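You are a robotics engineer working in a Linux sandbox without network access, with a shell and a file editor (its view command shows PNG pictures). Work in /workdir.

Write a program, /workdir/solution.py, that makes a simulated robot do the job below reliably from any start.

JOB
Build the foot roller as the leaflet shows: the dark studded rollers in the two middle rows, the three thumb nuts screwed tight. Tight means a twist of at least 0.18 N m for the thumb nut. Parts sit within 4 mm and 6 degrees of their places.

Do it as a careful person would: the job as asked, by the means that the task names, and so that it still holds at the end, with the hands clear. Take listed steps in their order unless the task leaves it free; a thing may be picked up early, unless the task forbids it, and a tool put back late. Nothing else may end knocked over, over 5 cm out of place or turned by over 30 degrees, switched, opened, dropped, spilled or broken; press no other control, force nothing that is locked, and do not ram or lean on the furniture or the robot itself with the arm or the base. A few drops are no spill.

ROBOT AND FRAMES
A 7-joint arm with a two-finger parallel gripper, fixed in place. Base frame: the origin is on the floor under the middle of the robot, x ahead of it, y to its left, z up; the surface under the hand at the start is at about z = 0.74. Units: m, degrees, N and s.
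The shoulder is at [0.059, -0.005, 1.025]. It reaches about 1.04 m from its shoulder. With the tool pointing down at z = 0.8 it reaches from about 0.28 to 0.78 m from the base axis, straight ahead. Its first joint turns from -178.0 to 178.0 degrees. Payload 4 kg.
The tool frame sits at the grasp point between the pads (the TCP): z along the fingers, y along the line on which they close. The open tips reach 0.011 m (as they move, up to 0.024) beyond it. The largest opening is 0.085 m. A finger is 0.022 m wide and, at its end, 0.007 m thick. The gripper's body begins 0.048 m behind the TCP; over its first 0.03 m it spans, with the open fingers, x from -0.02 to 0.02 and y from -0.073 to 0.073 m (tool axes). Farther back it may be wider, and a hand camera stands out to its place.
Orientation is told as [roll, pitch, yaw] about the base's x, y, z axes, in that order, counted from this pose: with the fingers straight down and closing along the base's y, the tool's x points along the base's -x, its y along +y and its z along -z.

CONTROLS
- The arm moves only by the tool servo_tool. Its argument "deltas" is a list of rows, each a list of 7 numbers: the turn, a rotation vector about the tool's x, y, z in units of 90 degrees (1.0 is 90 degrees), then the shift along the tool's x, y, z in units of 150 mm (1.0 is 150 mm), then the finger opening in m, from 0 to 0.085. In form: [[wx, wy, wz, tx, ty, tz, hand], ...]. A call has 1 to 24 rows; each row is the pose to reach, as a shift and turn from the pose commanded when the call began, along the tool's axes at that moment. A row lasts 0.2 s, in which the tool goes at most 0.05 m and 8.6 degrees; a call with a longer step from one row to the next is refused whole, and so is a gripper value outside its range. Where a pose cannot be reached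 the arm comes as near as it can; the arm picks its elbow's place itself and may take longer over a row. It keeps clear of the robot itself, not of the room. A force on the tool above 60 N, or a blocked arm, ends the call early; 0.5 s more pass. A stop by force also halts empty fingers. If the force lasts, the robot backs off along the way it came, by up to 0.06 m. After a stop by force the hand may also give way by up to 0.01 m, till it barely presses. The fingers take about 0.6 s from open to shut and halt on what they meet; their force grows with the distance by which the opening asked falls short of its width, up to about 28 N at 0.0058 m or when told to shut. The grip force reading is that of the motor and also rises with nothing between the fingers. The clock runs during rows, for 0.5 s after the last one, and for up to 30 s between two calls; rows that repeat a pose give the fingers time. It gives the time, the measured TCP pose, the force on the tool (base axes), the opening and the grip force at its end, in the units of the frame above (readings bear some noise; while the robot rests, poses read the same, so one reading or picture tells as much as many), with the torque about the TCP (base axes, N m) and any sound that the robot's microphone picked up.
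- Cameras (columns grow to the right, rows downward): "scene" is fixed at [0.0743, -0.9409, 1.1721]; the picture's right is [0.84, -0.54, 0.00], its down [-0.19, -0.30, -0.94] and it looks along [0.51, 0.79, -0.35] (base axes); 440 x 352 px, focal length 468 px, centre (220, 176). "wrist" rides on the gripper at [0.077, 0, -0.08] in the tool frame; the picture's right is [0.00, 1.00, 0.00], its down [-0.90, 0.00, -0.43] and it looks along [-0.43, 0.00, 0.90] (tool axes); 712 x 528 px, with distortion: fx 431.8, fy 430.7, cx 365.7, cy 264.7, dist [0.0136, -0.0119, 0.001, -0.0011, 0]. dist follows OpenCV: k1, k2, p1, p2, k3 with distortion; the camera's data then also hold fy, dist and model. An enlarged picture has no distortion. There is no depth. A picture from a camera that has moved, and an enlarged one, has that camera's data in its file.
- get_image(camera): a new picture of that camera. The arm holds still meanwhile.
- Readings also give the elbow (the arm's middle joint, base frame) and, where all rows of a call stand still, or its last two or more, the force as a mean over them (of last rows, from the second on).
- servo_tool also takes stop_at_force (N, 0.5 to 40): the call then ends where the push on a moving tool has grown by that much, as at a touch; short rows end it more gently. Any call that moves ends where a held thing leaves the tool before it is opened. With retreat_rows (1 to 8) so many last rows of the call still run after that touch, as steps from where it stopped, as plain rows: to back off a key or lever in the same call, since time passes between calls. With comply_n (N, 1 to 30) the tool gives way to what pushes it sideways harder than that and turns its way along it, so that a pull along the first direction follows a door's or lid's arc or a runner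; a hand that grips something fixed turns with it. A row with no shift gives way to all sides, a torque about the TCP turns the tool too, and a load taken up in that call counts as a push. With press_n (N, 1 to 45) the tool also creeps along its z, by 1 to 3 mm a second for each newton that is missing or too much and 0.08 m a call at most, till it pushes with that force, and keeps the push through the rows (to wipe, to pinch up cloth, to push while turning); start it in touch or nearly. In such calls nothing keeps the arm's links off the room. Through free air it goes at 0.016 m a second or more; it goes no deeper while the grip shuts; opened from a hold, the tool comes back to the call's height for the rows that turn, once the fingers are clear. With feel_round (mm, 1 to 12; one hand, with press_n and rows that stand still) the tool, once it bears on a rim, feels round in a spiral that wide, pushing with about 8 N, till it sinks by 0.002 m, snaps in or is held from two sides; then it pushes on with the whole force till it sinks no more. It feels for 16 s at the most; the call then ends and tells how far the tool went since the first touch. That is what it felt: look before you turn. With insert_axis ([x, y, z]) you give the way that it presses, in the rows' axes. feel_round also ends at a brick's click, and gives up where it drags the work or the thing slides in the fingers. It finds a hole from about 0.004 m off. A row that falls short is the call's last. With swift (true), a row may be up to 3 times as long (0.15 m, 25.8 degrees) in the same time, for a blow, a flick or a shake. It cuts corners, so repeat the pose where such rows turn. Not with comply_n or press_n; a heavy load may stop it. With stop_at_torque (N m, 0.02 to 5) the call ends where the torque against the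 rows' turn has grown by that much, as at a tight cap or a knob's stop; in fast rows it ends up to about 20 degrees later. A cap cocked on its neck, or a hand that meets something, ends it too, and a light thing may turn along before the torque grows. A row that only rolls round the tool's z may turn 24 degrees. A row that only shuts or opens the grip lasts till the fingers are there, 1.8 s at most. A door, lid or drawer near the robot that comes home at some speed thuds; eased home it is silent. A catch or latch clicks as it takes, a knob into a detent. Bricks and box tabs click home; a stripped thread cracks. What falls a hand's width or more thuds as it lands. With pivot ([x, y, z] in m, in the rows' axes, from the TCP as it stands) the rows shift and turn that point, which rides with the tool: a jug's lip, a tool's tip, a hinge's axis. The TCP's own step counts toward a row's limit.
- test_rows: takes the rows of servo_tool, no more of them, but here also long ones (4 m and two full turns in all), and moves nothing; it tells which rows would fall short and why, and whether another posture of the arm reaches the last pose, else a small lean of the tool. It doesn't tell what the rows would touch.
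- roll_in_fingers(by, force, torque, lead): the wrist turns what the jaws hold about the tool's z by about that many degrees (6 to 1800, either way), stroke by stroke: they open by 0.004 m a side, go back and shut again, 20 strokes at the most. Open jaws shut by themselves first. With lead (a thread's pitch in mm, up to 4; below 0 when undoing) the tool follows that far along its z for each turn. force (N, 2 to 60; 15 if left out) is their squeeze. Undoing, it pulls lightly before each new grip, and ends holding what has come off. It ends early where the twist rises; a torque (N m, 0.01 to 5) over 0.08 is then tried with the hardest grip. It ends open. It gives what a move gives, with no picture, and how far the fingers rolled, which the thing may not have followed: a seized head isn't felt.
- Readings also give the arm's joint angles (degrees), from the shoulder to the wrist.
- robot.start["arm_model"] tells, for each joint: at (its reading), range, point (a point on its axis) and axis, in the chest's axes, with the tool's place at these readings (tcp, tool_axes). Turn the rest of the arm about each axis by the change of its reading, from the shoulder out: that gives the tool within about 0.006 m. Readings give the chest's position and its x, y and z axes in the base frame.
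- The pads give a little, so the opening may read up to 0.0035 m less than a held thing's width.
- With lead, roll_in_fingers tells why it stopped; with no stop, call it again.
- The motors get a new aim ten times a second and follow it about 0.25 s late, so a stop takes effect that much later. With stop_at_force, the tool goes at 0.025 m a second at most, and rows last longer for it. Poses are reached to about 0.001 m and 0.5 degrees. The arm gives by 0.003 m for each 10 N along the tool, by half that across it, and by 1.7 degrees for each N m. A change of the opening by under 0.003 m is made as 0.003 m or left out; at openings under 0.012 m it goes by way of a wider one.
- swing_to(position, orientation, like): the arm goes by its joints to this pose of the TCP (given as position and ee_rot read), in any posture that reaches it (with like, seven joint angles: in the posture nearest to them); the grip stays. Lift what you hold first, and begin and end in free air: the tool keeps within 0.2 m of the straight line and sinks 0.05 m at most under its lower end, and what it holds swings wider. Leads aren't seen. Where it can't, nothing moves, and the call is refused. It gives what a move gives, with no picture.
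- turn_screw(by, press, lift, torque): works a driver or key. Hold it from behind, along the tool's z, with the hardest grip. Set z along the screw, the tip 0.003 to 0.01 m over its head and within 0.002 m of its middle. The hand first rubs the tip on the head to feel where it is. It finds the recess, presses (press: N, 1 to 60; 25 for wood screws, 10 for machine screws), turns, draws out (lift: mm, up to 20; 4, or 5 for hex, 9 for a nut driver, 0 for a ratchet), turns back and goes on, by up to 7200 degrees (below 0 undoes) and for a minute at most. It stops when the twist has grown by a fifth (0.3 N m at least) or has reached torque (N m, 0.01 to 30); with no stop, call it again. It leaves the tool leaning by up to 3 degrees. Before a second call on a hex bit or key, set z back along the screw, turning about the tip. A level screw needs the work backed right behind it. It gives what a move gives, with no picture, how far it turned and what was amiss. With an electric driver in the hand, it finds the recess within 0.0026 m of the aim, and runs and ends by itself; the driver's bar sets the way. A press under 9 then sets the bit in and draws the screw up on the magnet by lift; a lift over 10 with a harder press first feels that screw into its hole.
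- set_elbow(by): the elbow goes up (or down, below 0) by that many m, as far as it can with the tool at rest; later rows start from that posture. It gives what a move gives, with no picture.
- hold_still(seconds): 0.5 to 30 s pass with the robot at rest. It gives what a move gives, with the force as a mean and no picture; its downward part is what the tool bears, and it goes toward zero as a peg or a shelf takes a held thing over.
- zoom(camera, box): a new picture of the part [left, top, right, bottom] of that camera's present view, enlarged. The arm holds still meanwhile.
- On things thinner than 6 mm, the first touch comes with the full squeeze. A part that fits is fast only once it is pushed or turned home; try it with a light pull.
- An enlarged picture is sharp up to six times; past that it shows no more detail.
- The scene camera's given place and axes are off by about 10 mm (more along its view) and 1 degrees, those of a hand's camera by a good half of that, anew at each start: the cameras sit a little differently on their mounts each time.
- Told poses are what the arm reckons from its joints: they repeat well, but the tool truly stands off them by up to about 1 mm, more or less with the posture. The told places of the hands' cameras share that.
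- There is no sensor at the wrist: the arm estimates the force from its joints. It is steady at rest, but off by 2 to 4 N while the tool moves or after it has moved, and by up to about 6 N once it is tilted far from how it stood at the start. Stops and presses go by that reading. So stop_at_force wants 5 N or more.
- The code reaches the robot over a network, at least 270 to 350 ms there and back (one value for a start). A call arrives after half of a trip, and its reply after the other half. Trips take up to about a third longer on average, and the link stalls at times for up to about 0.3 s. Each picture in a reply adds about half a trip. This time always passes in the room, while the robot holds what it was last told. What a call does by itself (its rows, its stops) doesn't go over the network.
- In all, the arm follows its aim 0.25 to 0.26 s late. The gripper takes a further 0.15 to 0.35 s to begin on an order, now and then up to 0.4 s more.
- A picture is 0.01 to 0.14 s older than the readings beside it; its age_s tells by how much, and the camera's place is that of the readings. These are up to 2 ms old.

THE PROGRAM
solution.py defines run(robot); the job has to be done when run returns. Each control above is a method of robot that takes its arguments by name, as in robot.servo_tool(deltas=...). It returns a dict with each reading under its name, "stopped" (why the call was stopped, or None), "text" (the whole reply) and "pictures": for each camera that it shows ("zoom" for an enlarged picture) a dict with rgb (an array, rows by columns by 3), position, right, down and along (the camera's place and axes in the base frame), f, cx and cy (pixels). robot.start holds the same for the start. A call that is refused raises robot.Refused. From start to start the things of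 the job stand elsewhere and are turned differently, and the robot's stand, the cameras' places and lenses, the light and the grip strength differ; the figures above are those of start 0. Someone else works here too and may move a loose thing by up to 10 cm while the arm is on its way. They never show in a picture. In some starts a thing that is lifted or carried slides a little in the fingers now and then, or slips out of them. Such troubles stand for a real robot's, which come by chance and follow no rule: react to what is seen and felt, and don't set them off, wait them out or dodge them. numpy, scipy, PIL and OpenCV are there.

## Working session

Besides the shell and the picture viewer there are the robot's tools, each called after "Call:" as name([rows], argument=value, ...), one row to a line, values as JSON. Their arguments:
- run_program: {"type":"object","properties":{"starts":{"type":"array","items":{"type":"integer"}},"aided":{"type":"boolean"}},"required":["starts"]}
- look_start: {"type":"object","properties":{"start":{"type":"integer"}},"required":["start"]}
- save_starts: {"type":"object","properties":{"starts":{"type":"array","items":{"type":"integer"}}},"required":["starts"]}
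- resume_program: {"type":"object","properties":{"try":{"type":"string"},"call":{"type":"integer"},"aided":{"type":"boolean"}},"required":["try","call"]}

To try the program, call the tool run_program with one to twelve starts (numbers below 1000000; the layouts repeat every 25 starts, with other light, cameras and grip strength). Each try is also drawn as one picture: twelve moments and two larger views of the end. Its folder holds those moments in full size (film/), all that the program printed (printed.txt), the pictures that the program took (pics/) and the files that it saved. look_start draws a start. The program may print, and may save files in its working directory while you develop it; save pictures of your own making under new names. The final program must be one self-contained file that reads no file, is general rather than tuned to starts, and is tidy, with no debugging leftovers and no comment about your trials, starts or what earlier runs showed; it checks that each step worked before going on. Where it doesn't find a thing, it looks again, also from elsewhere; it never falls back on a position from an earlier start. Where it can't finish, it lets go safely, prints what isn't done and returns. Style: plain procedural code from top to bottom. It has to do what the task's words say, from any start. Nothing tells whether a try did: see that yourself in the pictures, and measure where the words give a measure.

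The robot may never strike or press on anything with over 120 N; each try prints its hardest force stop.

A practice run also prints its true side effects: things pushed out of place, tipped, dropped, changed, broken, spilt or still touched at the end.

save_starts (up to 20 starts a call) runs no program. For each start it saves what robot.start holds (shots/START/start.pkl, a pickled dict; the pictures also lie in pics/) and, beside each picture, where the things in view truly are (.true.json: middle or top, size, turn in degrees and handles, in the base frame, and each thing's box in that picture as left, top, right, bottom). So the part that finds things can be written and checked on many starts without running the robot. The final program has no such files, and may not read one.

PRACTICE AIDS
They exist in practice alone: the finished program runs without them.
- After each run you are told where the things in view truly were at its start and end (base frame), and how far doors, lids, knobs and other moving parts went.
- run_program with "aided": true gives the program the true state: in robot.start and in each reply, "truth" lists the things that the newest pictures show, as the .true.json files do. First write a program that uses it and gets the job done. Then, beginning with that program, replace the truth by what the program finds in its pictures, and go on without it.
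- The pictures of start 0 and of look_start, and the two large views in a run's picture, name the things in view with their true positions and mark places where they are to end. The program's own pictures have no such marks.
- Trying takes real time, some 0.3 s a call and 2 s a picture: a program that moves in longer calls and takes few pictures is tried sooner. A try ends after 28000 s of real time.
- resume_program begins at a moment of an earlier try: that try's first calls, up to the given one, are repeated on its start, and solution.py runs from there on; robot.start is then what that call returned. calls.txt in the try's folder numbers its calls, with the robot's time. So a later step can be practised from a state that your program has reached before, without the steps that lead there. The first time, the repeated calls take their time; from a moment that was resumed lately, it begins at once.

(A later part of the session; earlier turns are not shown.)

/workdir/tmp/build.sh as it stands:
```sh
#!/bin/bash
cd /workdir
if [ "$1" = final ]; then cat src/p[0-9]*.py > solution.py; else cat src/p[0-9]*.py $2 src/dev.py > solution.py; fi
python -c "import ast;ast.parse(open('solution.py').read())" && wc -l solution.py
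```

```bash
cd /workdir && tmp/build.sh final && wc -l solution.py && sed -n 1,420p solution.py
```

```text
1594 solution.py
1594 solution.py
"""Builds the foot roller: studded rollers, ribbed rollers, cover rails, thumb nuts.

Every part is found by fitting its outline to wrist pictures: where it lies, again just before it is
gripped, in the fingers above its place, and once more after it has been let go. After any mishap the
table is looked over anew; a part that lies awkwardly is freed, set down on a clear spot and taken again.
Lengths are in m and angles in degrees. A pose is a 4 x 4 matrix in the base frame.
"""
from functools import cache
from itertools import product
from types import SimpleNamespace

import cv2
import numpy as np
from numpy.linalg import inv, norm
from scipy import fft, ndimage
from scipy.optimize import least_squares
from scipy.spatial.transform import Rotation

X, Y, Z = np.eye(3)

# The robot.
FINGERS_DOWN = np.diag([-1.0, 1.0, -1.0])
SHOULDER = np.array([0.06, 0.0, 1.025])
WRIST_TO_TCP, FULL_REACH, EASY_REACH, FULL_FOLD, EASY_FOLD, NEAREST_WRIST = 0.3095, 0.729, 0.69, 0.24, 0.25, 0.28
TIP, PAD, OPEN, FINGER_LINK = 0.024, 0.011, 0.085, 0.0575

# The frame: x runs along its three walls, z up from the table.
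TABLE = 0.74
WALL_Y, WALL_HALF, WALL_END, WALL_TOP, FLOOR_TOP = 0.119, 0.012, 0.111, 0.039, 0.0148
WALLS, ROWS, HOLES = (-WALL_Y, 0.0, WALL_Y), (-0.078, -0.026, 0.026, 0.078), (-0.1, 0.0, 0.1)
ROW_PITCH, NOTCH_HALF, NOTCH_MOUTH, NOTCH_BLIND, LIP_Z = 0.052, 0.0046, 0.0062, 0.0148, 0.0378
AXLE_Z, DOWEL_TOP, STUD_TOP = 0.033, 0.049, 0.069

# The other things, each about its middle, with x along its length.
HALF = {"studded": (0.046, 0.016, 0.016), "ribbed": (0.046, 0.016, 0.016), "rail": (0.111, 0.009, 0.01),
        "nut": (0.013, 0.013, 0.0085), "frame": (WALL_END, WALL_Y + WALL_HALF, WALL_TOP)}
NAMES = {"studded": "studded roller", "ribbed": "ribbed roller", "rail": "cover rail", "nut": "thumb nut"}
ROLLERS = ("studded", "ribbed")
PIN, PIN_END, END_RIM, FLANGE = 0.0035, 0.054, 0.014, 0.0435
RIB_PITCH, RIB_GROOVE, BEAD_PITCH, BEAD_GROOVE, BEAD_TOP = 0.01229, 0.003, 0.01215, 0.0014, 0.0156
BORE, BORE_Z = 0.0036, 0.0085
NUT_FACE, KNURL, KNURL_Z, COLLAR, COLLAR_Z = 0.0115, 0.0128, (-0.0037, 0.007), 0.0075, (-0.0085, -0.0055)
TRAY_FLOOR, TRAY_CLEATS, TRAY_TOP, TRAY_RIM, CLEAT_X = 0.006, 0.012, 0.016, 0.005, 0.06
FOOT_X, FOOT_Y, BOARD_Z, BOARD_LENGTH, BOARD_LEAN = 0.0965, 0.21, 0.0085, 0.296, 30
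NUT_TRAVEL, NUT_LEAD, SNUG_TORQUE, TIGHT_TORQUES = 0.006, 1.0, 0.15, (0.27, 0.24, 0.22, 0.2, 0.2, 0.19, 0.18, 0.18)

# Colours beside the table's: bounds of log(red / green), log(green / blue) and log(green).
TINTS = {"studded": ((0.04, -0.3, -3), (0.42, 0.25, -0.55)), "ribbed": ((-0.1, -0.03, -0.75), (0.1, 0.2, 1)),
         "rail": ((0.33, -0.4, -3), (2, 0.3, 1)), "nut": ((-0.1, 0.33, -1.3), (0.4, 3, 1)),
         "tray": ((-2, -0.02, -2), (-0.13, 0.4, 1)), "frame": ((0.05, 0.08, -1.2), (0.25, 0.33, 1))}
FAINT, TEXTURE, RIBBING, EDGE_NOISE, VIEW_DISTANCE = 0.025, 0.28, 0.055, 1.5, 0.23
REACHES = (6, 4, 3, 2, 2)
LEVEL_SPREAD = (0.003, 0.003, 0.001, 0.5, 0.5, 3)
FREE_SPREAD = {"studded": (0.003, 0.003, 0.003, 0.1, 5, 5), "ribbed": (0.003, 0.003, 0.003, 0.1, 5, 5),
               "rail": (0.003, 0.003, 0.003, 10, 3, 3), "nut": (0.003, 0.003, 0.003, 20, 20, 0.1)}

# How each part is taken: its width, the opening round it, how far below its middle the fingertips go, and the
# height over its seat to look from; then the leans of the hand along it and the shifts of the grip to choose from.
ROLLER_GRIP = SimpleNamespace(width=0.031, opening=0.042, depth=0.006, hover=0.028, pitches=(0, 15, -15, 30, -30, 45),
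                              alongs=(0, -0.012, 0.012, -0.024, 0.024, -0.036, 0.036), asides=(0, -0.003, 0.003),
                              highers=(0, 0.0015, 0.003, 0.0045))
RAIL_GRIP = SimpleNamespace(width=0.018, opening=0.029, depth=0.005, hover=0.04, pitches=(20, 10, 0, 30, 40, 50),
                            alongs=(0, -0.052, 0.052, -0.09, 0.09), asides=(0, -0.003, 0.003),
                            highers=(0, 0.003, 0.006, 0.009))
NUT_GRIP = SimpleNamespace(width=0.0256, opening=0.036, depth=0.004, hover=0.024, pitches=range(0, 68, 2),
                           alongs=(0, -0.004, 0.004, -0.007, 0.007), asides=(0, -0.003, 0.003, -0.013, 0.013),
                           highers=(0, 0.002, 0.0035, 0.005, 0.0066))
GRIPS = {"studded": ROLLER_GRIP, "ribbed": ROLLER_GRIP, "rail": RAIL_GRIP, "nut": NUT_GRIP}
LEEWAY, PINCH_OPENING, PINCH_DEPTH, PINCH_RANGE, STROKE = 0.003, 0.032, 0.012, 0.01, 0.005
LOOK_UP, PRESS, NUDGE, CARRY_Z, FIRM_LOSS, ATTEMPTS = 0.03, 0.003, 0.0015, TABLE + 0.085, 0.0062, 14

# The leaflet's steps: each part with its seat in the frame.
STEPS = ([(kind, (x, y, AXLE_Z), 90) for kind, rows in (("studded", ROWS[1:3]), ("ribbed", ROWS[::3]))
          for y in (WALL_Y / 2, -WALL_Y / 2) for x in rows]
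         + [("rail", (0, y, WALL_TOP + HALF["rail"][2]), 0) for y in WALLS[::-1]]
         + [("nut", (0, y, WALL_TOP + 2 * HALF["rail"][2] + HALF["nut"][2]), 0) for y in WALLS[::-1]])

# Where to look from: over the table (x, y, lean), and round the frame (x, y, z, yaw, lean, lean's heading).
OVERVIEW_Z = 1.05
OVERVIEW = [(0.56, -0.1, 32), (0.56, -0.45, 32), (0.66, -0.55, 50), (0.56, 0.25, 32),
            (0.36, 0.25, 25), (0.36, -0.1, 25), (0.36, -0.45, 25)]
ASIDES = (0.0, 0.08, -0.08)
WORK_SPACE = np.array([[0.15, -0.8, TABLE + 0.009], [1.05, 0.65, TABLE + 0.08]])
FRAME_VIEWS = [(0, 0, 0.19, 180, 0, 0), (0, -0.03, 0.16, 90, 25, -90), (0, 0, 0.16, 180, 25, 0),
               (0, 0.03, 0.16, 270, 25, 90)]

# What is known while the job goes on; run() tells what it holds.
S = SimpleNamespace()


# ---------------------------------------------------------------- poses

def turn(vector):
    return Rotation.from_rotvec(vector, degrees=True).as_matrix()


def pose(place=(0, 0, 0), axes=np.eye(3)):
    result = np.eye(4)
    result[:3, :3], result[:3, 3] = axes, place
    return result


def small_move(change):
    """The pose for a shift followed by a rotation vector in radians."""
    return pose(change[:3], cv2.Rodrigues(np.array(change[3:], float))[0])


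def carry(frame, points):
    return np.asarray(points) @ frame[:3, :3].T + frame[:3, 3]


def shifted(frame, by):
    return pose(frame[:3, 3] + by, frame[:3, :3])


def gap(a, b):
    """Distance and angle between two poses."""
    return norm(a[:3, 3] - b[:3, 3]), np.degrees(Rotation.from_matrix(a[:3, :3].T @ b[:3, :3]).magnitude())


def near(a, b, distance, angle):
    return gap(a, b)[0] < distance and gap(a, b)[1] < angle


def heading(vector):
    return np.degrees(np.arctan2(vector[..., 1], vector[..., 0]))


def nearest_angle(angle, to):
    return to + (angle - to + 180) % 360 - 180


def attitude(yaw, lean=0.0, toward=0.0):
    """Tool axes: turned by yaw, then with the fingers leaning toward a heading."""
    return turn(turn(toward * Z) @ -Y * lean) @ turn(yaw * Z) @ FINGERS_DOWN


def yaw_and_lean(axes):
    """Splits tool axes into a yaw and the rotation vector of their lean."""
    hinge = np.cross(-Z, axes[:, 2])
    lean = hinge / max(norm(hinge), 1e-9) * np.degrees(np.arctan2(norm(hinge), -axes[2, 2]))
    return heading((turn(-lean) @ axes @ FINGERS_DOWN)[:, 0]), lean


def easy_yaw(place):
    """The yaw at which the last joint stands in the middle of its range."""
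    return 180 + heading(place - SHOULDER)


def stretch(tool):
    """The wrist's distance from the shoulder, for one or many poses of the tool."""
    return norm(tool[..., :3, 3] - WRIST_TO_TCP * tool[..., :3, 2] - SHOULDER, axis=-1)


# ---------------------------------------------------------------- moving

def arm_chain(reply, offsets):
    """How the hand has moved since the arm's model was made, with these offsets added to the joints' readings."""
    chain = pose(reply["chest position"], np.transpose(reply["chest axes"]))
    angles = np.subtract(reply["joint angles"], S.arm["at"]) + offsets
    for point, axes in zip(np.array(S.arm["point"]), turn(angles[:, None] * S.arm["axis"])):
        chain = chain @ pose(point - axes @ point, axes)
    return chain


def true_pose(reply, offsets):
    """Where the tool stands at these readings if the joints read off by these offsets."""
    axes = Rotation.from_euler("xyz", reply["ee_rot"], degrees=True).as_matrix() @ FINGERS_DOWN
    return arm_chain(reply, offsets) @ inv(arm_chain(reply, 0)) @ pose(reply["position"], axes)


def read(reply, turned=0.0):
    """Notes the readings. The yaw is counted on past a full turn, as the wrist is wound."""
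    S.reply, S.tool = reply, true_pose(reply, S.offsets)
    S.yaw = nearest_angle(yaw_and_lean(S.tool[:3, :3])[0], S.yaw + turned)
    S.width = reply["gripper_width"]
    S.joints = np.array(reply["joint angles"])
    return reply


def line_to(start, goal, yaw, step):
    """Poses on the straight way to the goal, turning within the last joint's range, and the yaw at the end."""
    lean = yaw_and_lean(start[:3, :3])[1]
    end_yaw, end_lean = yaw_and_lean(goal[:3, :3])
    end_yaw = nearest_angle(end_yaw, yaw if gap(start, goal)[1] < 20 else easy_yaw(goal[:3, 3]))
    count = int(np.ceil(0.01 + max(gap(start, goal)[0] / step, (abs(end_yaw - yaw) + norm(end_lean - lean)) / 7)))
    shares = np.arange(1, count + 1) / count
    if count > 2:
        shares = np.r_[0.4, np.arange(1, count), count - 0.4, count] / count
    return [pose(start[:3, 3] + s * (goal[:3, 3] - start[:3, 3]),
                 turn(lean + s * (end_lean - lean)) @ attitude(yaw + s * (end_yaw - yaw))) for s in shares], end_yaw


def move(goal, step=0.04, touch=None):
    """Goes straight to the goal, or till a touch of that force. Tells whether nothing stopped it."""
    way = line_to(S.tool, goal, S.yaw, step)[0] + [goal]
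    limit = {"stop_at_force": touch} if touch else {}
    aim = S.tool
    for first in range(0, len(way), 22):
        rows = []
        for row in way[first:first + 22]:
            delta = inv(aim) @ row
            rotation = Rotation.from_matrix(delta[:3, :3]).as_rotvec(degrees=True)
            rows.append(np.r_[rotation / 90, delta[:3, 3] / 0.15, S.opening].tolist())
        try:
            if read(S.robot.servo_tool(deltas=rows, **limit))["stopped"]:
                return False
        except S.robot.Refused:
            return False
        aim = row
    return True


def align(goal):
    """Goes to the goal and takes out what error is left, unless something is in the way."""
    before = np.inf
    for _ in range(4):
        distance, angle = gap(S.tool, goal)
        if distance < 0.0004 and angle < 0.2 or distance > max(0.002, 0.8 * before):
            break
        if not move(goal, step=0.025):
            return False
        before = distance
    return gap(S.tool, goal)[0] < 0.002


def set_fingers(opening):
    if opening != S.opening:
        S.opening = float(opening)
        read(S.robot.servo_tool(deltas=[[0, 0, 0, 0, 0, 0, S.opening]]))


def swing(goal):
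    """Goes to a goal high over the table with the elbow up and the wrist unwound."""
    like = [-heading(goal[:3, 3] - SHOULDER), 25, 0, 80, 0, 45, 0]
    orientation = Rotation.from_matrix(goal[:3, :3] @ FINGERS_DOWN).as_euler("xyz", degrees=True)
    try:
        reply = S.robot.swing_to(position=goal[:3, 3].tolist(), orientation=orientation.tolist(), like=like)
    except S.robot.Refused:
        move(goal)
    else:
        read(reply, easy_yaw(goal[:3, 3]) - S.yaw)


# ---------------------------------------------------------------- shapes

def thing(kind, place):
    return SimpleNamespace(kind=kind, place=place, solids=solids(kind))


def teeth():
    """The stretches of a wall between its notches."""
    cuts = [-WALL_END] + [row + side * NOTCH_MOUTH for row in ROWS for side in (-1, 1)] + [WALL_END]
    return list(zip(cuts[::2], cuts[1::2]))


def box(xs, ys, zs, axis=None):
    """A solid between these bounds; with an axis, the cylinder within them."""
    bounds = np.sort([xs, ys, zs])
    return pose(bounds.mean(1)), (bounds[:, 1] - bounds[:, 0]) / 2, axis


def about(half, middle=0.0):
    return middle - half, middle + half


@cache
def solids(kind):
    if kind == "frame":
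        found = [box(about(WALL_END), about(WALL_Y), (0, FLOOR_TOP))]
        for y in WALLS:
            found.append(box(about(WALL_END), about(WALL_HALF, y), (0, AXLE_Z - PIN)))
            found += [box(xs, about(WALL_HALF, y), (0, WALL_TOP)) for xs in teeth()]
            found += [box(about(0.003, x), about(0.003, y), (WALL_TOP, top), 2)
                      for x, top in zip(HOLES, (DOWEL_TOP, STUD_TOP, DOWEL_TOP))]
        return found
    if kind == "leaflet":
        board = pose([-FOOT_X, 0, BOARD_Z], turn(BOARD_LEAN * Y)) @ pose([0.005, 0, BOARD_LENGTH / 2])
        return [(board, np.array([0.005, FOOT_Y, BOARD_LENGTH / 2]), None),
                box(about(FOOT_X), about(FOOT_Y), (0, 0.002)), box((0, FOOT_X), about(FOOT_Y - 0.03), (0, 0.15))]
    x, y, z = HALF[kind]
    if kind in ROLLERS:
        return [box(about(x), about(y), about(z), 0), box(about(PIN_END), about(PIN), about(PIN), 0)]
    return [box(about(x), about(y), about(z), 2 if kind == "nut" else None)]


def tray(place, x, y):
    """A tray of these half sizes, with the cleats that the rails lie on."""
    found = [box(about(x), about(y), (0, TRAY_FLOOR))]
    for side in (-1, 1):
        found += [box(about(0.005, side * CLEAT_X), about(y), (0, TRAY_CLEATS)),
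                  box((side * x, side * (x - TRAY_RIM)), about(y), (0, TRAY_TOP)),
                  box(about(x), (side * y, side * (y - TRAY_RIM)), (0, TRAY_TOP))]
    return SimpleNamespace(kind="tray", place=place, solids=found, half=np.array([x, y]))


def link(start, end, half_width):
    """A bar of the finger's linkage between two pivots in the tool's y-z plane."""
    span = np.subtract(end, start)
    place = pose([0, *np.add(start, end) / 2], turn(heading(span) * X))
    return place, np.array([half_width, norm(span) / 2 + 0.005, 0.0065]), None


def finger_swing(opening):
    """The angle in radians of the links that carry the fingers, and how far the tips are then drawn back."""
    swung = np.arccos((opening / 2 - 0.0055) / FINGER_LINK)
    return swung, FINGER_LINK * (1 - np.sin(swung))


@cache
def finger_solids(opening):
    """The pads and the links that carry them, in the tool frame."""
    swung, back = finger_swing(opening)
    y, z = opening / 2, -0.0205 - back
    elbow = np.array([0.0306, -0.0835]) + 0.0317 * np.array([np.cos(swung - 0.99), np.sin(swung - 0.99)])
    found = []
    for side in (-1, 1):
        flip = np.array([side, 1])
        knuckle, wrist = flip * (y + 0.0077, z), flip * (y + 0.0257, z - 0.0065)
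        found += [box(about(PAD), (side * y, side * (y + 0.008)), (z + 0.028, TIP - back)),
                  box(about(PAD), (side * y, side * (y + 0.014)), (z, z + 0.028)),
                  link(knuckle, wrist, 0.014), link(wrist, flip * elbow, 0.009),
                  link(knuckle, flip * (0.0132, -0.0775), 0.0195)]
    return found


def hand_solids(opening):
    """The fingers, the palm, the wrist and what is fixed to it, in the tool frame."""
    return finger_solids(opening) + [
        box(about(0.02), about(0.058), (-0.095, -0.068)), box(about(0.038), about(0.038), (-0.17, -0.09), 2),
        box(about(0.047), about(0.047), (-0.36, -0.15), 2), box((0.055, 0.097), about(0.017), (-0.117, -0.073)),
        box((-0.054, -0.03), about(0.018), (-0.117, -0.077)), box((0.03, 0.076), about(0.046), (-0.167, -0.123))]


def placed_solids(things):
    return [(one.place @ place, half, axis) for one in things for place, half, axis in one.solids]


def line(start, end, spacing=0.004):
    """Points along a straight edge, each with the edge's direction."""
    span = np.subtract(end, start)
    count = max(3, round(norm(span) / spacing))
    shares = (np.arange(count)[:, None] + 0.5) / count
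    return np.hstack([start + shares * span, np.tile(span / norm(span), (count, 1))])


def arc(middle, u, v, radius, half_angle, count):
    angles = ((np.arange(count)[:, None] + 0.5) / count * 2 - 1) * half_angle
    return np.hstack([middle + radius * (np.cos(angles) * u + np.sin(angles) * v),
                      np.cos(angles) * v - np.sin(angles) * u])


def facing(axis, eye):
    """The eye's distance from an axis, the way toward it and the way across."""
    toward = eye - axis * (eye @ axis) + 1e-9
    return norm(toward), toward / norm(toward), np.cross(axis, toward / norm(toward))


def drum_edges(axis, ends, radius, eye, count):
    """What is seen of a cylinder: its two sides, the near rim, part of the far one."""
    distance, u, v = facing(axis, eye)
    limb = np.arccos(min(radius / distance, 1))
    edges = []
    for end, outward in zip(ends, (-1, 1)):
        half_angle = np.pi if outward * (eye @ axis - end) > 0 else limb
        edges.append(arc(end * axis, u, v, radius, half_angle, round(count * half_angle / np.pi)))
    for side in (-1, 1) if limb > 0.5 else ():
        offset = radius * (np.cos(limb) * u + side * np.sin(limb) * v)
        edges.append(line(offset + ends[0] * axis, offset + ends[1] * axis, 0.003))
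    return edges


def box_edges(half, eye, spacing):
    """The edges that bound a box as the eye sees it."""
    edges = []
    for (along, a, b), side_a, side_b in product(((0, 1, 2), (1, 2, 0), (2, 0, 1)), (-1, 1), (-1, 1)):
        if (side_a * eye[a] > half[a]) != (side_b * eye[b] > half[b]):
            x, y, z = np.diag(half)[[along, a, b]]
            edges.append(line(side_a * y + side_b * z - x, side_a * y + side_b * z + x, spacing))
    return edges


def roller_edges(kind, eye):
    """A roller's two wavy sides, its end rims and its pins."""
    end, crest, _ = HALF[kind]
    along = np.arange(-end, end + 1e-6, 0.00025)[:, None]
    if kind == "ribbed":
        radius = crest - RIB_GROOVE * abs(np.cos(np.pi * along / RIB_PITCH))
    else:
        radius = BEAD_TOP - BEAD_GROOVE * abs(np.sin(np.pi * along / BEAD_PITCH))
    radius = np.where(abs(along) > FLANGE, np.interp(abs(along), (FLANGE, end), (crest, END_RIM)), radius)
    distance, u, v = facing(X, eye)
    angles = np.radians(np.arange(30, 150, 3))
    scale = distance / (max(distance, 2 * crest) - radius * np.cos(angles))
    xs = np.arange(-end + 0.001, end, 0.001)
    slots = np.rint((eye[0] + (along - eye[0]) * scale - xs[0]) / 0.001).astype(int).clip(-1, len(xs)) + 1
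    width = np.zeros(len(xs) + 2)
    np.maximum.at(width, slots, radius * np.sin(angles) * scale)
    width, slope = width[1:-1, None], np.gradient(width[1:-1], 0.001)[:, None]
    edges = [np.hstack([xs[:, None] * X + side * width * v, (X + side * slope * v) / np.hypot(1, slope)])[::2]
             for side in (-1, 1)]
    for side in (-1, 1):
        edges.append(arc(side * end * X, u, v, END_RIM, np.pi, 32) if side * eye[0] > end
                     else arc(side * FLANGE * X, u, v, crest, 1.3, 16))
        pin = drum_edges(X, sorted([side * end, side * PIN_END]), PIN, eye, 8)
        edges += [pin[side > 0]] + pin[2:]
    return edges


@cache
def frame_edges():
    """The walls' top edges, their feet on the floor and the lips of their notches."""
    edges = []
    for y, side in product(WALLS, (-1, 1)):
        face = y + side * WALL_HALF
        edges += [line([a + 0.001, face, WALL_TOP], [b - 0.001, face, WALL_TOP]) for a, b in teeth()]
        edges.append(line([side * WALL_END, y - WALL_HALF, WALL_TOP], [side * WALL_END, y + WALL_HALF, WALL_TOP]))
        if side * y > 0:
            continue
        edges.append(line([-WALL_END, face, FLOOR_TOP], [WALL_END, face, FLOOR_TOP], 0.01))
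```

```bash
cd /workdir && sed -n 420,830p solution.py
```

```text
        edges.append(line([-WALL_END, face, FLOOR_TOP], [WALL_END, face, FLOOR_TOP], 0.01))
        back = face - side * NOTCH_BLIND if y else 0
        for row in ROWS:
            edges += [line([x, face, LIP_Z], [x, back, LIP_Z]) for x in about(NOTCH_HALF, row)]
            if y:
                edges.append(line([row - NOTCH_HALF, back, WALL_TOP], [row + NOTCH_HALF, back, WALL_TOP]))
    for x, side in product(about(WALL_END), (-1, 1)):
        edges.append(line([x, side * WALL_HALF, FLOOR_TOP], [x, side * (WALL_Y - WALL_HALF), FLOOR_TOP], 0.007))
    return edges


def outline(kind, eye):
    """Edge points with their directions, as seen from an eye; all in the thing's own frame."""
    if kind == "frame":
        edges = list(frame_edges())
        for part in S.built:
            own = outline(part.kind, carry(inv(part.seat), eye))[::1 if part.kind == "rail" else 4]
            edges.append(np.hstack([carry(part.seat, own[:, :3]), own[:, 3:] @ part.seat[:3, :3].T]))
    elif kind in ROLLERS:
        edges = roller_edges(kind, eye)
    elif kind == "nut":
        edges = drum_edges(Z, KNURL_Z, KNURL, eye, 48)
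        if eye[2] > 0.2 * norm(eye):
            edges[1] = arc(HALF[kind][2] * Z, X, Y, NUT_FACE, np.pi, 64)
        else:
            edges.append(drum_edges(Z, COLLAR_Z, COLLAR, eye, 32)[0])
        if eye[2] < -0.3 * norm(eye):
            edges.append(arc(COLLAR_Z[0] * Z, X, Y, BORE, np.pi, 24))
    elif kind == "rail":
        edges = box_edges(HALF[kind], eye, 0.004)
        edges += [arc(x * X + np.sign(eye[2]) * BORE_Z * Z, X, Y, BORE, np.pi, 16) for x in HOLES
                  if abs(eye[2]) > 0.6 * abs(eye[1])]
    else:
        slope = BOARD_LENGTH * turn(BOARD_LEAN * Y) @ Z
        edges = [line([-FOOT_X, -FOOT_Y, 0.002], [-FOOT_X, FOOT_Y, 0.002], 0.008)]
        for y in about(FOOT_Y):
            corner = np.array([-FOOT_X, y, BOARD_Z])
            edges += [line([-FOOT_X, y, 0.002], [FOOT_X, y, 0.002]), line(corner, corner + slope)]
    return np.vstack(edges)


# ---------------------------------------------------------------- seeing

def develop(picture):
    """A picture without distortion, with its tints and the lie of its edges."""
    lens = np.array([[picture["f"], 0, picture["cx"]], [0, picture.get("fy", picture["f"]), picture["cy"]], Z])
    maps = cv2.initUndistortRectifyMap(lens, np.array(picture.get("dist", np.zeros(5))), None, lens,
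                                       picture["rgb"].shape[1::-1], cv2.CV_32FC1)
    image = cv2.remap(picture["rgb"].astype(np.float32), *maps, cv2.INTER_CUBIC, borderMode=cv2.BORDER_REPLICATE)
    red, green, blue = np.log(cv2.GaussianBlur(image, (0, 0), 1.2).clip(0) + 2).transpose(2, 0, 1)
    image = cv2.GaussianBlur(image, (0, 0), 0.7) / np.median(image)
    return SimpleNamespace(lens=lens, image=image, tints=np.dstack([red - green, green - blue, green]),
                           grain=grain_of(image), reply=S.reply, tool=S.tool, width=S.width)


def grain_of(image):
    """For each pixel a complex number: twice the angle of the edge there, and up to 1 for its clearness."""
    slope = (cv2.Sobel(image, cv2.CV_32F, 1, 0) + 1j * cv2.Sobel(image, cv2.CV_32F, 0, 1)) / 8
    energy = (abs(slope) ** 2).sum(2)
    floor = (FAINT * (image.mean(2) + 0.2)) ** 2 + 0.3 * cv2.GaussianBlur(energy, (0, 0), 2.5)
    return -(slope ** 2).sum(2) / (energy + floor)


def look():
    read(S.robot.hold_still(seconds=0.5))
    return develop(S.robot.get_image(camera="wrist")["pictures"]["wrist"])


def eye_of(view):
    return (view.tool @ S.mount)[:3, 3]


def project(view, points):
    rays = carry(inv(view.tool @ S.mount), points) @ view.lens.T
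    return rays[..., :2] / np.maximum(rays[..., 2:], 1e-3)


def sample(image, pixels):
    """The image's values at these pixels (rows, columns, 2); zero outside it."""
    pixels = pixels.astype(np.float32)
    if np.iscomplexobj(image):
        return sample(image.real.copy(), pixels) + 1j * sample(image.imag.copy(), pixels)
    return cv2.remap(image, pixels, None, cv2.INTER_LINEAR)


def in_sight(view, points, things):
    """Which points lie within the picture, hidden neither by the fingers nor by these things."""
    pixels = project(view, points)
    seen = ((pixels > 4) & (pixels < np.array(view.image.shape[1::-1]) - 5)).all(1)
    fingers = [(view.tool @ place, half + S.doubt, None) for place, half, _ in finger_solids(round(view.width, 3))]
    for place, half, axis in fingers + placed_solids(things):
        half = half - 0.0003 if axis is None else half * np.where(np.arange(3) == axis, 0.98, 0.7)
        start = carry(inv(place), points)
        way = carry(inv(place), eye_of(view)) - start + 1e-12
        a, b = (-half - start) / way, (half - start) / way
        enter, leave = np.minimum(a, b).max(1), np.maximum(a, b).min(1)
        seen &= (enter > leave) | (leave < 0) | (enter > 1)
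    return seen


def seen_edges(view, kind, place, others):
    """The edges in sight of a thing at that place, in its own frame, and their share of all its edges."""
    edges = outline(kind, carry(inv(place), eye_of(view)))
    own = [] if kind in ("rail", "nut") else [thing(kind, place)]
    if kind == "frame":
        own += [thing(part.kind, place @ part.seat) for part in S.built]
    seen = in_sight(view, carry(place, edges[:, :3]), own + list(others))
    return edges[seen], seen.mean()


def traced(view, edges, places):
    """Where these edges fall in the picture, for one or many places, and which way they run there."""
    points, ahead = [p @ places[..., :3, :3].swapaxes(-1, -2) + places[..., None, :3, 3]
                     for p in (edges[:, :3], edges[:, :3] + 1e-4 * edges[:, 3:])]
    pixels = project(view, points)
    way = project(view, ahead) - pixels
    return pixels, way / (norm(way, axis=-1, keepdims=True) + 1e-12)


def agreement(view, edges, places, blur=0.0):
    """For each place, how well the picture's edges follow the thing's; 1 at best."""
    pixels, way = traced(view, edges, np.array(places))
    grain = view.grain
    if blur:
        real, imaginary = [cv2.GaussianBlur(part.copy(), (0, 0), blur) for part in (grain.real, grain.imag)]
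        grain = real + 1j * imaginary
    return (sample(grain, pixels) * (way[..., 0] - 1j * way[..., 1]) ** 2).real.sum(1) / max(len(edges), 10)


def edge_offsets(view, pixels, way, reach):
    """How far beside each point the picture has an edge of the same direction, and how clear that is."""
    across = way[:, ::-1] * (-1, 1)
    steps = np.arange(-reach - 1, reach + 1.1, 0.5)
    probes = pixels[:, None] + steps[:, None] * across[:, None]
    profile = sum(sample(view.image, probes + k * way[:, None]) for k in (-1, 0, 1)) / 3
    slope = norm(profile[:, 2:] - profile[:, :-2], axis=2)
    clear = (sample(view.grain, probes[:, 2:-2]) * (way[:, :1] - 1j * way[:, 1:]) ** 2).real.clip(0)
    left, middle, right = slope[:, :-2], slope[:, 1:-1], slope[:, 2:]
    merit = clear * np.sqrt(middle) * ((middle >= left) & (middle > right)) * np.exp(-(steps[2:-2] / reach) ** 2)
    best = np.arange(len(pixels)), merit.argmax(1)
    bend = np.minimum(left - 2 * middle + right, -1e-9)[best]
    offsets = steps[2:-2][best[1]] + (0.25 * (left - right)[best] / bend).clip(-0.25, 0.25)
    return offsets, across, clear[best] * (merit[best] > 0)


def fit(views, kind, guess, spread, others=(), reaches=REACHES):
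    """Lays a thing's outline on the edges in these pictures.

    The spread tells how far it may be from the guess: along its axes and about them.
    The result has its place, its match with the pictures and the share of it that is in sight.
    """
    spread = np.r_[spread[:3], np.radians(spread[3:])]
    change, place = np.zeros(6), guess
    for reach in reaches:
        sights = [(view, *seen_edges(view, kind, place, others)) for view in views]
        sights = [sight for sight in sights if len(sight[1]) >= 10]
        nudged = np.array([guess @ small_move(change + 1e-5 * unit) for unit in np.eye(6)])
        stiffness, pull = np.diag(spread ** -2.0), -change / spread ** 2
        for view, edges, _ in sights:
            pixels, way = traced(view, edges, place)
            offsets, across, clear = edge_offsets(view, pixels, way, reach)
            slopes = ((traced(view, edges, nudged)[0] - pixels) * across).sum(2).T / 1e-5
            weighted = slopes.T * clear / (1 + (2.5 * offsets / reach) ** 2) / EDGE_NOISE ** 2
            stiffness, pull = stiffness + weighted @ slopes, pull + weighted @ offsets
        change = change + np.linalg.solve(stiffness, pull)
        place = guess @ small_move(change)
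    shares = sum(share for _, _, share in sights)
    match = sum(agreement(view, edges, [place])[0] * share for view, edges, share in sights) / (shares + 1e-9)
    return SimpleNamespace(**vars(thing(kind, place)), match=match, share=shares / len(views))


def around(guess, *moves):
    """All places that these shifts along a thing's axes and turns about them give."""
    moves = np.array(list(product(*moves)))
    changes = np.tile(np.eye(4), (len(moves), 1, 1))
    changes[:, :3, :3], changes[:, :3, 3] = turn(moves[:, 3:]), moves[:, :3]
    return guess @ changes


def steps_to(limit, step):
    return np.arange(-round(limit / step), round(limit / step) + 1) * step


def best_of(views, kind, places, others=(), blur=1.5):
    """The one of these places at which the thing suits the pictures best. The middle one sets its outline."""
    scores = np.zeros(len(places))
    for view in views:
        edges, share = seen_edges(view, kind, places[len(places) // 2], others)
        for first in range(0, len(places) * (len(edges) >= 10), 10000):
            batch = slice(first, first + 10000)
            scores[batch] += share * agreement(view, edges[::len(edges) // 150 + 1], places[batch], blur)
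    return places[scores.argmax() if scores.any() else len(places) // 2]


def colour_bins(view):
    bins = ((view.tints - S.table_tint) / (0.025, 0.04, 0.2) + 16).astype(int)
    return np.ravel_multi_index(bins.transpose(2, 0, 1), (32, 32, 32), mode="clip")


def histogram(bins):
    counts = np.bincount(bins.ravel(), minlength=32 ** 3) / max(1, bins.size)
    return ndimage.gaussian_filter(counts.reshape(32, 32, 32), 0.8).ravel()


def tinted(view, kind):
    """The pixels that have a kind's colour."""
    low, high = TINTS[kind]
    tints = view.tints - S.table_tint
    return ((tints > low) & (tints < high)).all(2).astype(np.float32)


def likeness(view, kind):
    """The pixels that look like a kind. Rollers are told from wood and shade by their texture and learnt colours."""
    if kind not in S.palettes:
        return tinted(view, kind)
    bins = colour_bins(view)
    usual = (S.palettes[kind] > 0.7 * histogram(bins) + 1e-5)[bins]
    textured = cv2.GaussianBlur(abs(view.grain), (0, 0), 5) > TEXTURE
    return cv2.morphologyEx(tinted(view, kind) * usual * textured, cv2.MORPH_CLOSE, np.ones((5, 5)))


def silhouette(view, one):
    """The pixels that the main body of a thing covers."""
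    corners = project(view, carry(one.place, skin(one.solids[0], 0.01))).clip(-9000, 9000).astype(np.int32)
    return cv2.fillConvexPoly(np.zeros(view.image.shape[:2], np.uint8), cv2.convexHull(corners), 1) > 0


def surface(views, one):
    """How much of a thing has its kind's colour, and how clearly edges run across it, as on a roller."""
    points = np.array(list(product(np.linspace(-0.8, 0.8, 60), steps_to(0.6, 0.3), [0]))) * HALF[one.kind]
    edges, found = np.c_[points, np.tile(X, (len(points), 1))], []
    for view in views:
        seen = in_sight(view, carry(one.place, points), screens())
        if seen.any():
            pixels, way = traced(view, edges[seen], one.place)
            grain = sample(view.grain, pixels[None])[0] * (way[:, 0] - 1j * way[:, 1]) ** 2
            found.append(np.c_[sample(tinted(view, one.kind), pixels[None])[0], (abs(grain) - grain.real) / 2])
    return np.vstack(found).mean(0) if found else (0.0, 0.0)


def level_grid(view, middle, span, cell, others):
    """A level grid round a point: its places, their pixels and which of them are in sight."""
    steps = steps_to(span, cell)
    grid = middle + steps[:, None, None] * Y + steps[None, :, None] * X
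    free = in_sight(view, grid[::4, ::4].reshape(-1, 3), others).reshape(grid[::4, ::4].shape[:2])
    return grid, project(view, grid), cv2.resize(free.astype(np.float32), grid.shape[:2])


def spot(view, kind, middle, span, cell, others=()):
    """Likely places of things of a kind that lie level, within a span round a point at their height."""
    top = 0 if kind in ROLLERS else HALF[kind][2]
    depth = eye_of(view)[2] - middle[2] - top
    grid, pixels, free = level_grid(view, middle + top * Z, span, cell, others)
    smooth = cv2.GaussianBlur(view.image, (0, 0), 0.35 * cell * view.lens[0, 0] / depth)
    size = (fft.next_fast_len(len(grid) + round(max(HALF[kind]) / cell)),) * 2
    grain = fft.fft2(grain_of(sample(smooth, pixels)) * free, size)
    edges = outline(kind, (depth + top) * Z)
    flat = (edges[:, 0] + 1j * edges[:, 1]) * depth / (depth + top - edges[:, 2]) / cell
    best, best_yaw = np.zeros(grid.shape[:2]), np.zeros(grid.shape[:2])
    for yaw in np.arange(0, np.pi, np.pi if kind == "nut" else 1.2 * cell / max(HALF[kind])):
        points, way = flat * np.exp(1j * yaw), (edges[:, 3] + 1j * edges[:, 4]) * np.exp(1j * yaw)
        stencil = np.zeros(size, np.complex64)
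        np.add.at(stencil, (np.rint(points.imag).astype(int), np.rint(points.real).astype(int)), way ** 2)
        score = fft.ifft2(grain * fft.fft2(stencil).conj()).real[:len(grid), :len(grid)] / len(points)
        best_yaw[score > best] = np.degrees(yaw)
        best = np.maximum(best, score)
    colour = sample(tinted(view, kind), pixels) * free
    best *= cv2.GaussianBlur(colour, (0, 0), min(HALF[kind][:2]) / 2 / cell) > 0.3
    apart = 2 * round(0.008 / cell) + 1
    peaks = np.argwhere((best == cv2.dilate(best, np.ones((apart, apart)))) & (best > 0.1))
    peaks = sorted(map(tuple, peaks), key=lambda peak: -best[peak])
    return [pose(grid[peak] - top * Z, turn(best_yaw[peak] * Z)) for peak in peaks]


# ---------------------------------------------------------------- keeping clear

def built_parts():
    return [thing(part.kind, S.frame.place @ part.seat) for part in S.built]


def surroundings(without=None):
    return [one for one in S.fixtures + [S.frame] + built_parts() + S.loose if one is not without]


def skin(solid, spacing):
    """Points on a solid's surface."""
    place, half, axis = solid
    points = np.array(list(product(*[np.linspace(-1, 1, int(2 * h / spacing) + 2) for h in half])))
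    points = points[abs(points).max(1) == 1]
    if axis is not None:
        across = np.arange(3) != axis
        points[:, across] *= (abs(points[:, across]).max(1) / (norm(points[:, across], axis=1) + 1e-9))[:, None]
    return carry(place, points * half)


@cache
def hand_skin(opening):
    """Points on the hand, each with the room it needs beyond what the fingertips do."""
    found = []
    for solid in hand_solids(opening):
        back = -solid[0][2, 3]
        spacing, margin = (0.004, 0) if back < 0.015 else (0.006, 0.001) if back < 0.12 else (0.016, 0.01)
        points = skin(solid, spacing)
        found.append(np.c_[points, np.full(len(points), margin)])
    return np.vstack(found)


@cache
def swept_skin(opening, shut):
    """Points on the hand at an opening, and on its fingertips as they close from there."""
    tips = [hand_skin(round(width, 3)) for width in np.arange(shut, opening, 0.01)]
    return np.vstack([hand_skin(opening)] + [points[points[:, 2] > 0.005] for points in tips])


def distances(points, placed):
    """How far each point is from the nearest of these solids, up to 0.05; negative inside one."""
    nearest = np.full(len(points), 0.05)
    low, high = points.min(0) - 0.05, points.max(0) + 0.05
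    for place, half, axis in placed:
        extent = abs(place[:3, :3]) @ half
        if (place[:3, 3] + extent < low).any() or (place[:3, 3] - extent > high).any():
            continue
        local = (points - place[:3, 3]) @ place[:3, :3]
        outside = abs(local) - half
        if axis is not None:
            outside = np.c_[outside[:, axis], norm(np.delete(local, axis, 1), axis=1) - half[1]]
        nearest = np.minimum(nearest, norm(outside.clip(0), axis=1) + outside.max(1).clip(None, 0))
    return nearest


def clearances(points, placed):
    return np.minimum(distances(points, placed), points[:, 2] - TABLE)


def room(tools, points, placed):
    """The least room that these points, riding with the tool, have at any of these poses."""
    return min((clearances(carry(tool, points[:, :3]), placed) - points[:, 3]).min() for tool in tools)


def load_skin():
    """Points on the hand as it is now, and on what it holds."""
    points = hand_skin(round(S.width, 3))
    for solid in placed_solids([S.held] if S.held else []):
        points = np.vstack([points, np.pad(skin(solid, 0.005), ((0, 0), (0, 1)))])
    return points


def upward(tool):
    """The steepest way up that stays between the fingers, for one or many poses of the tool."""
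    way = Z - tool[..., :3, 1] * tool[..., 2:3, 1]
    return way / (norm(way, axis=-1, keepdims=True) + 1e-9)


def raised(tool, by):
    return shifted(tool, by * upward(tool))


def travel(goal, opening=None):
    """Goes to the goal over the top of things and round the leaflet. Tells whether it got there."""
    set_fingers(opening or S.opening)
    points, placed = load_skin(), placed_solids(surroundings())
    ends = [(end, room([end], points, placed)) for end in (S.tool, goal)]
    routes = [[goal]] if near(S.tool, goal, 0.05, 30) else []
    for up, back, out in sorted(product((0, 0.02, 0.05, 0.1, 0.2), (0, 0.05, 0.1, 0.2), (0, 0.015, 0.04)), key=sum):
        corners = []
        for end in (S.tool, goal):
            over = shifted(end, max(0, CARRY_Z + up - carry(end, points[:, :3])[:, 2].min()) * Z)
            over[1, 3] += out * np.sign(end[1, 3] - S.frame.place[1, 3])
            corners.append([over, shifted(over, -back * end[:3, 2] * (1, 1, 0) - back * X / 2)][:1 + (back > 0)])
        routes.append(corners[0] + corners[1][::-1] + [goal])
    least_lack, best_route = 0.008, None
    for route in routes:
        way, start, yaw = [], S.tool, S.yaw
        for corner in route:
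            leg, yaw = line_to(start, corner, yaw, 0.012)
            way, start = way + leg, corner
        lack = max(max(stretch(np.array(way))) - FULL_REACH, FULL_FOLD - min(stretch(np.array(way))))
        for tool in way:
            if lack < least_lack:
                wanted = min(0.012, *[left + 0.1 * gap(end, tool)[0] for end, left in ends])
                lack = max(lack, wanted - room([tool], points, placed))
        if lack < least_lack:
            least_lack, best_route = lack, route
        if lack < 0.001:
            break
    for corner in best_route or []:
        lowering = corner is goal and corner[2, 3] < S.tool[2, 3] - 0.005 and near(corner, S.tool, 0.12, 5)
        if not near(S.tool, corner, 0.002, 1) and not move(corner, 0.02 if S.held else 0.04, 10 * lowering):
            return False
    return near(S.tool, goal, 0.008, 5)


def cheapest(tools, costs, openings, things, shut=OPEN):
    """Of tool poses, each with a cost and an opening, the best one in reach at which the hand has room to shut."""
    wound = abs(nearest_angle(heading(np.cross(tools[:, :3, 1], Z)) - easy_yaw(tools[:, :3, 3]), 0))
    turned = np.degrees(np.arccos((((tools[:, :3, :3] * S.tool[:3, :3]).sum((1, 2)) - 1) / 2).clip(-1, 1)))
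    costs = costs + (wound / 130) ** 2 + turned / 120 + 60 * (stretch(tools) - EASY_REACH).clip(0)
    wrists = tools[:, :2, 3] - WRIST_TO_TCP * tools[:, :2, 2]
    for tool in S.missed:
        alike = (tools[:, :3, :3] * tool[:3, :3]).sum((1, 2)) > 2.9
        costs = costs + 2 * alike * (norm(tools[:, :3, 3] - tool[:3, 3], axis=1) < 0.012)
    possible = (wound < 140) & (stretch(tools) < FULL_REACH - 0.004) & (norm(wrists, axis=1) > NEAREST_WRIST)
    possible &= (stretch(tools) > EASY_FOLD) & (tools[:, 2, 2] < -0.35)
    tools, costs, openings, numbers = tools[possible], costs[possible], openings[possible], np.flatnonzero(possible)
    placed = placed_solids(things)
    least = np.full(len(tools), 0.004)
    while len(tools):
        best = (costs + 1500 * (0.004 - least) + 10000 * (0.001 - least).clip(0)).argmin()
        points, lifts = swept_skin(openings[best], shut), (0, 0.015, 0.03, 0.05, 0.07, 0.09)
        rooms = np.array([clearances(carry(raised(tools[best], lift), points[:, :3]), placed) - points[:, 3]
                          for lift in lifts])
```

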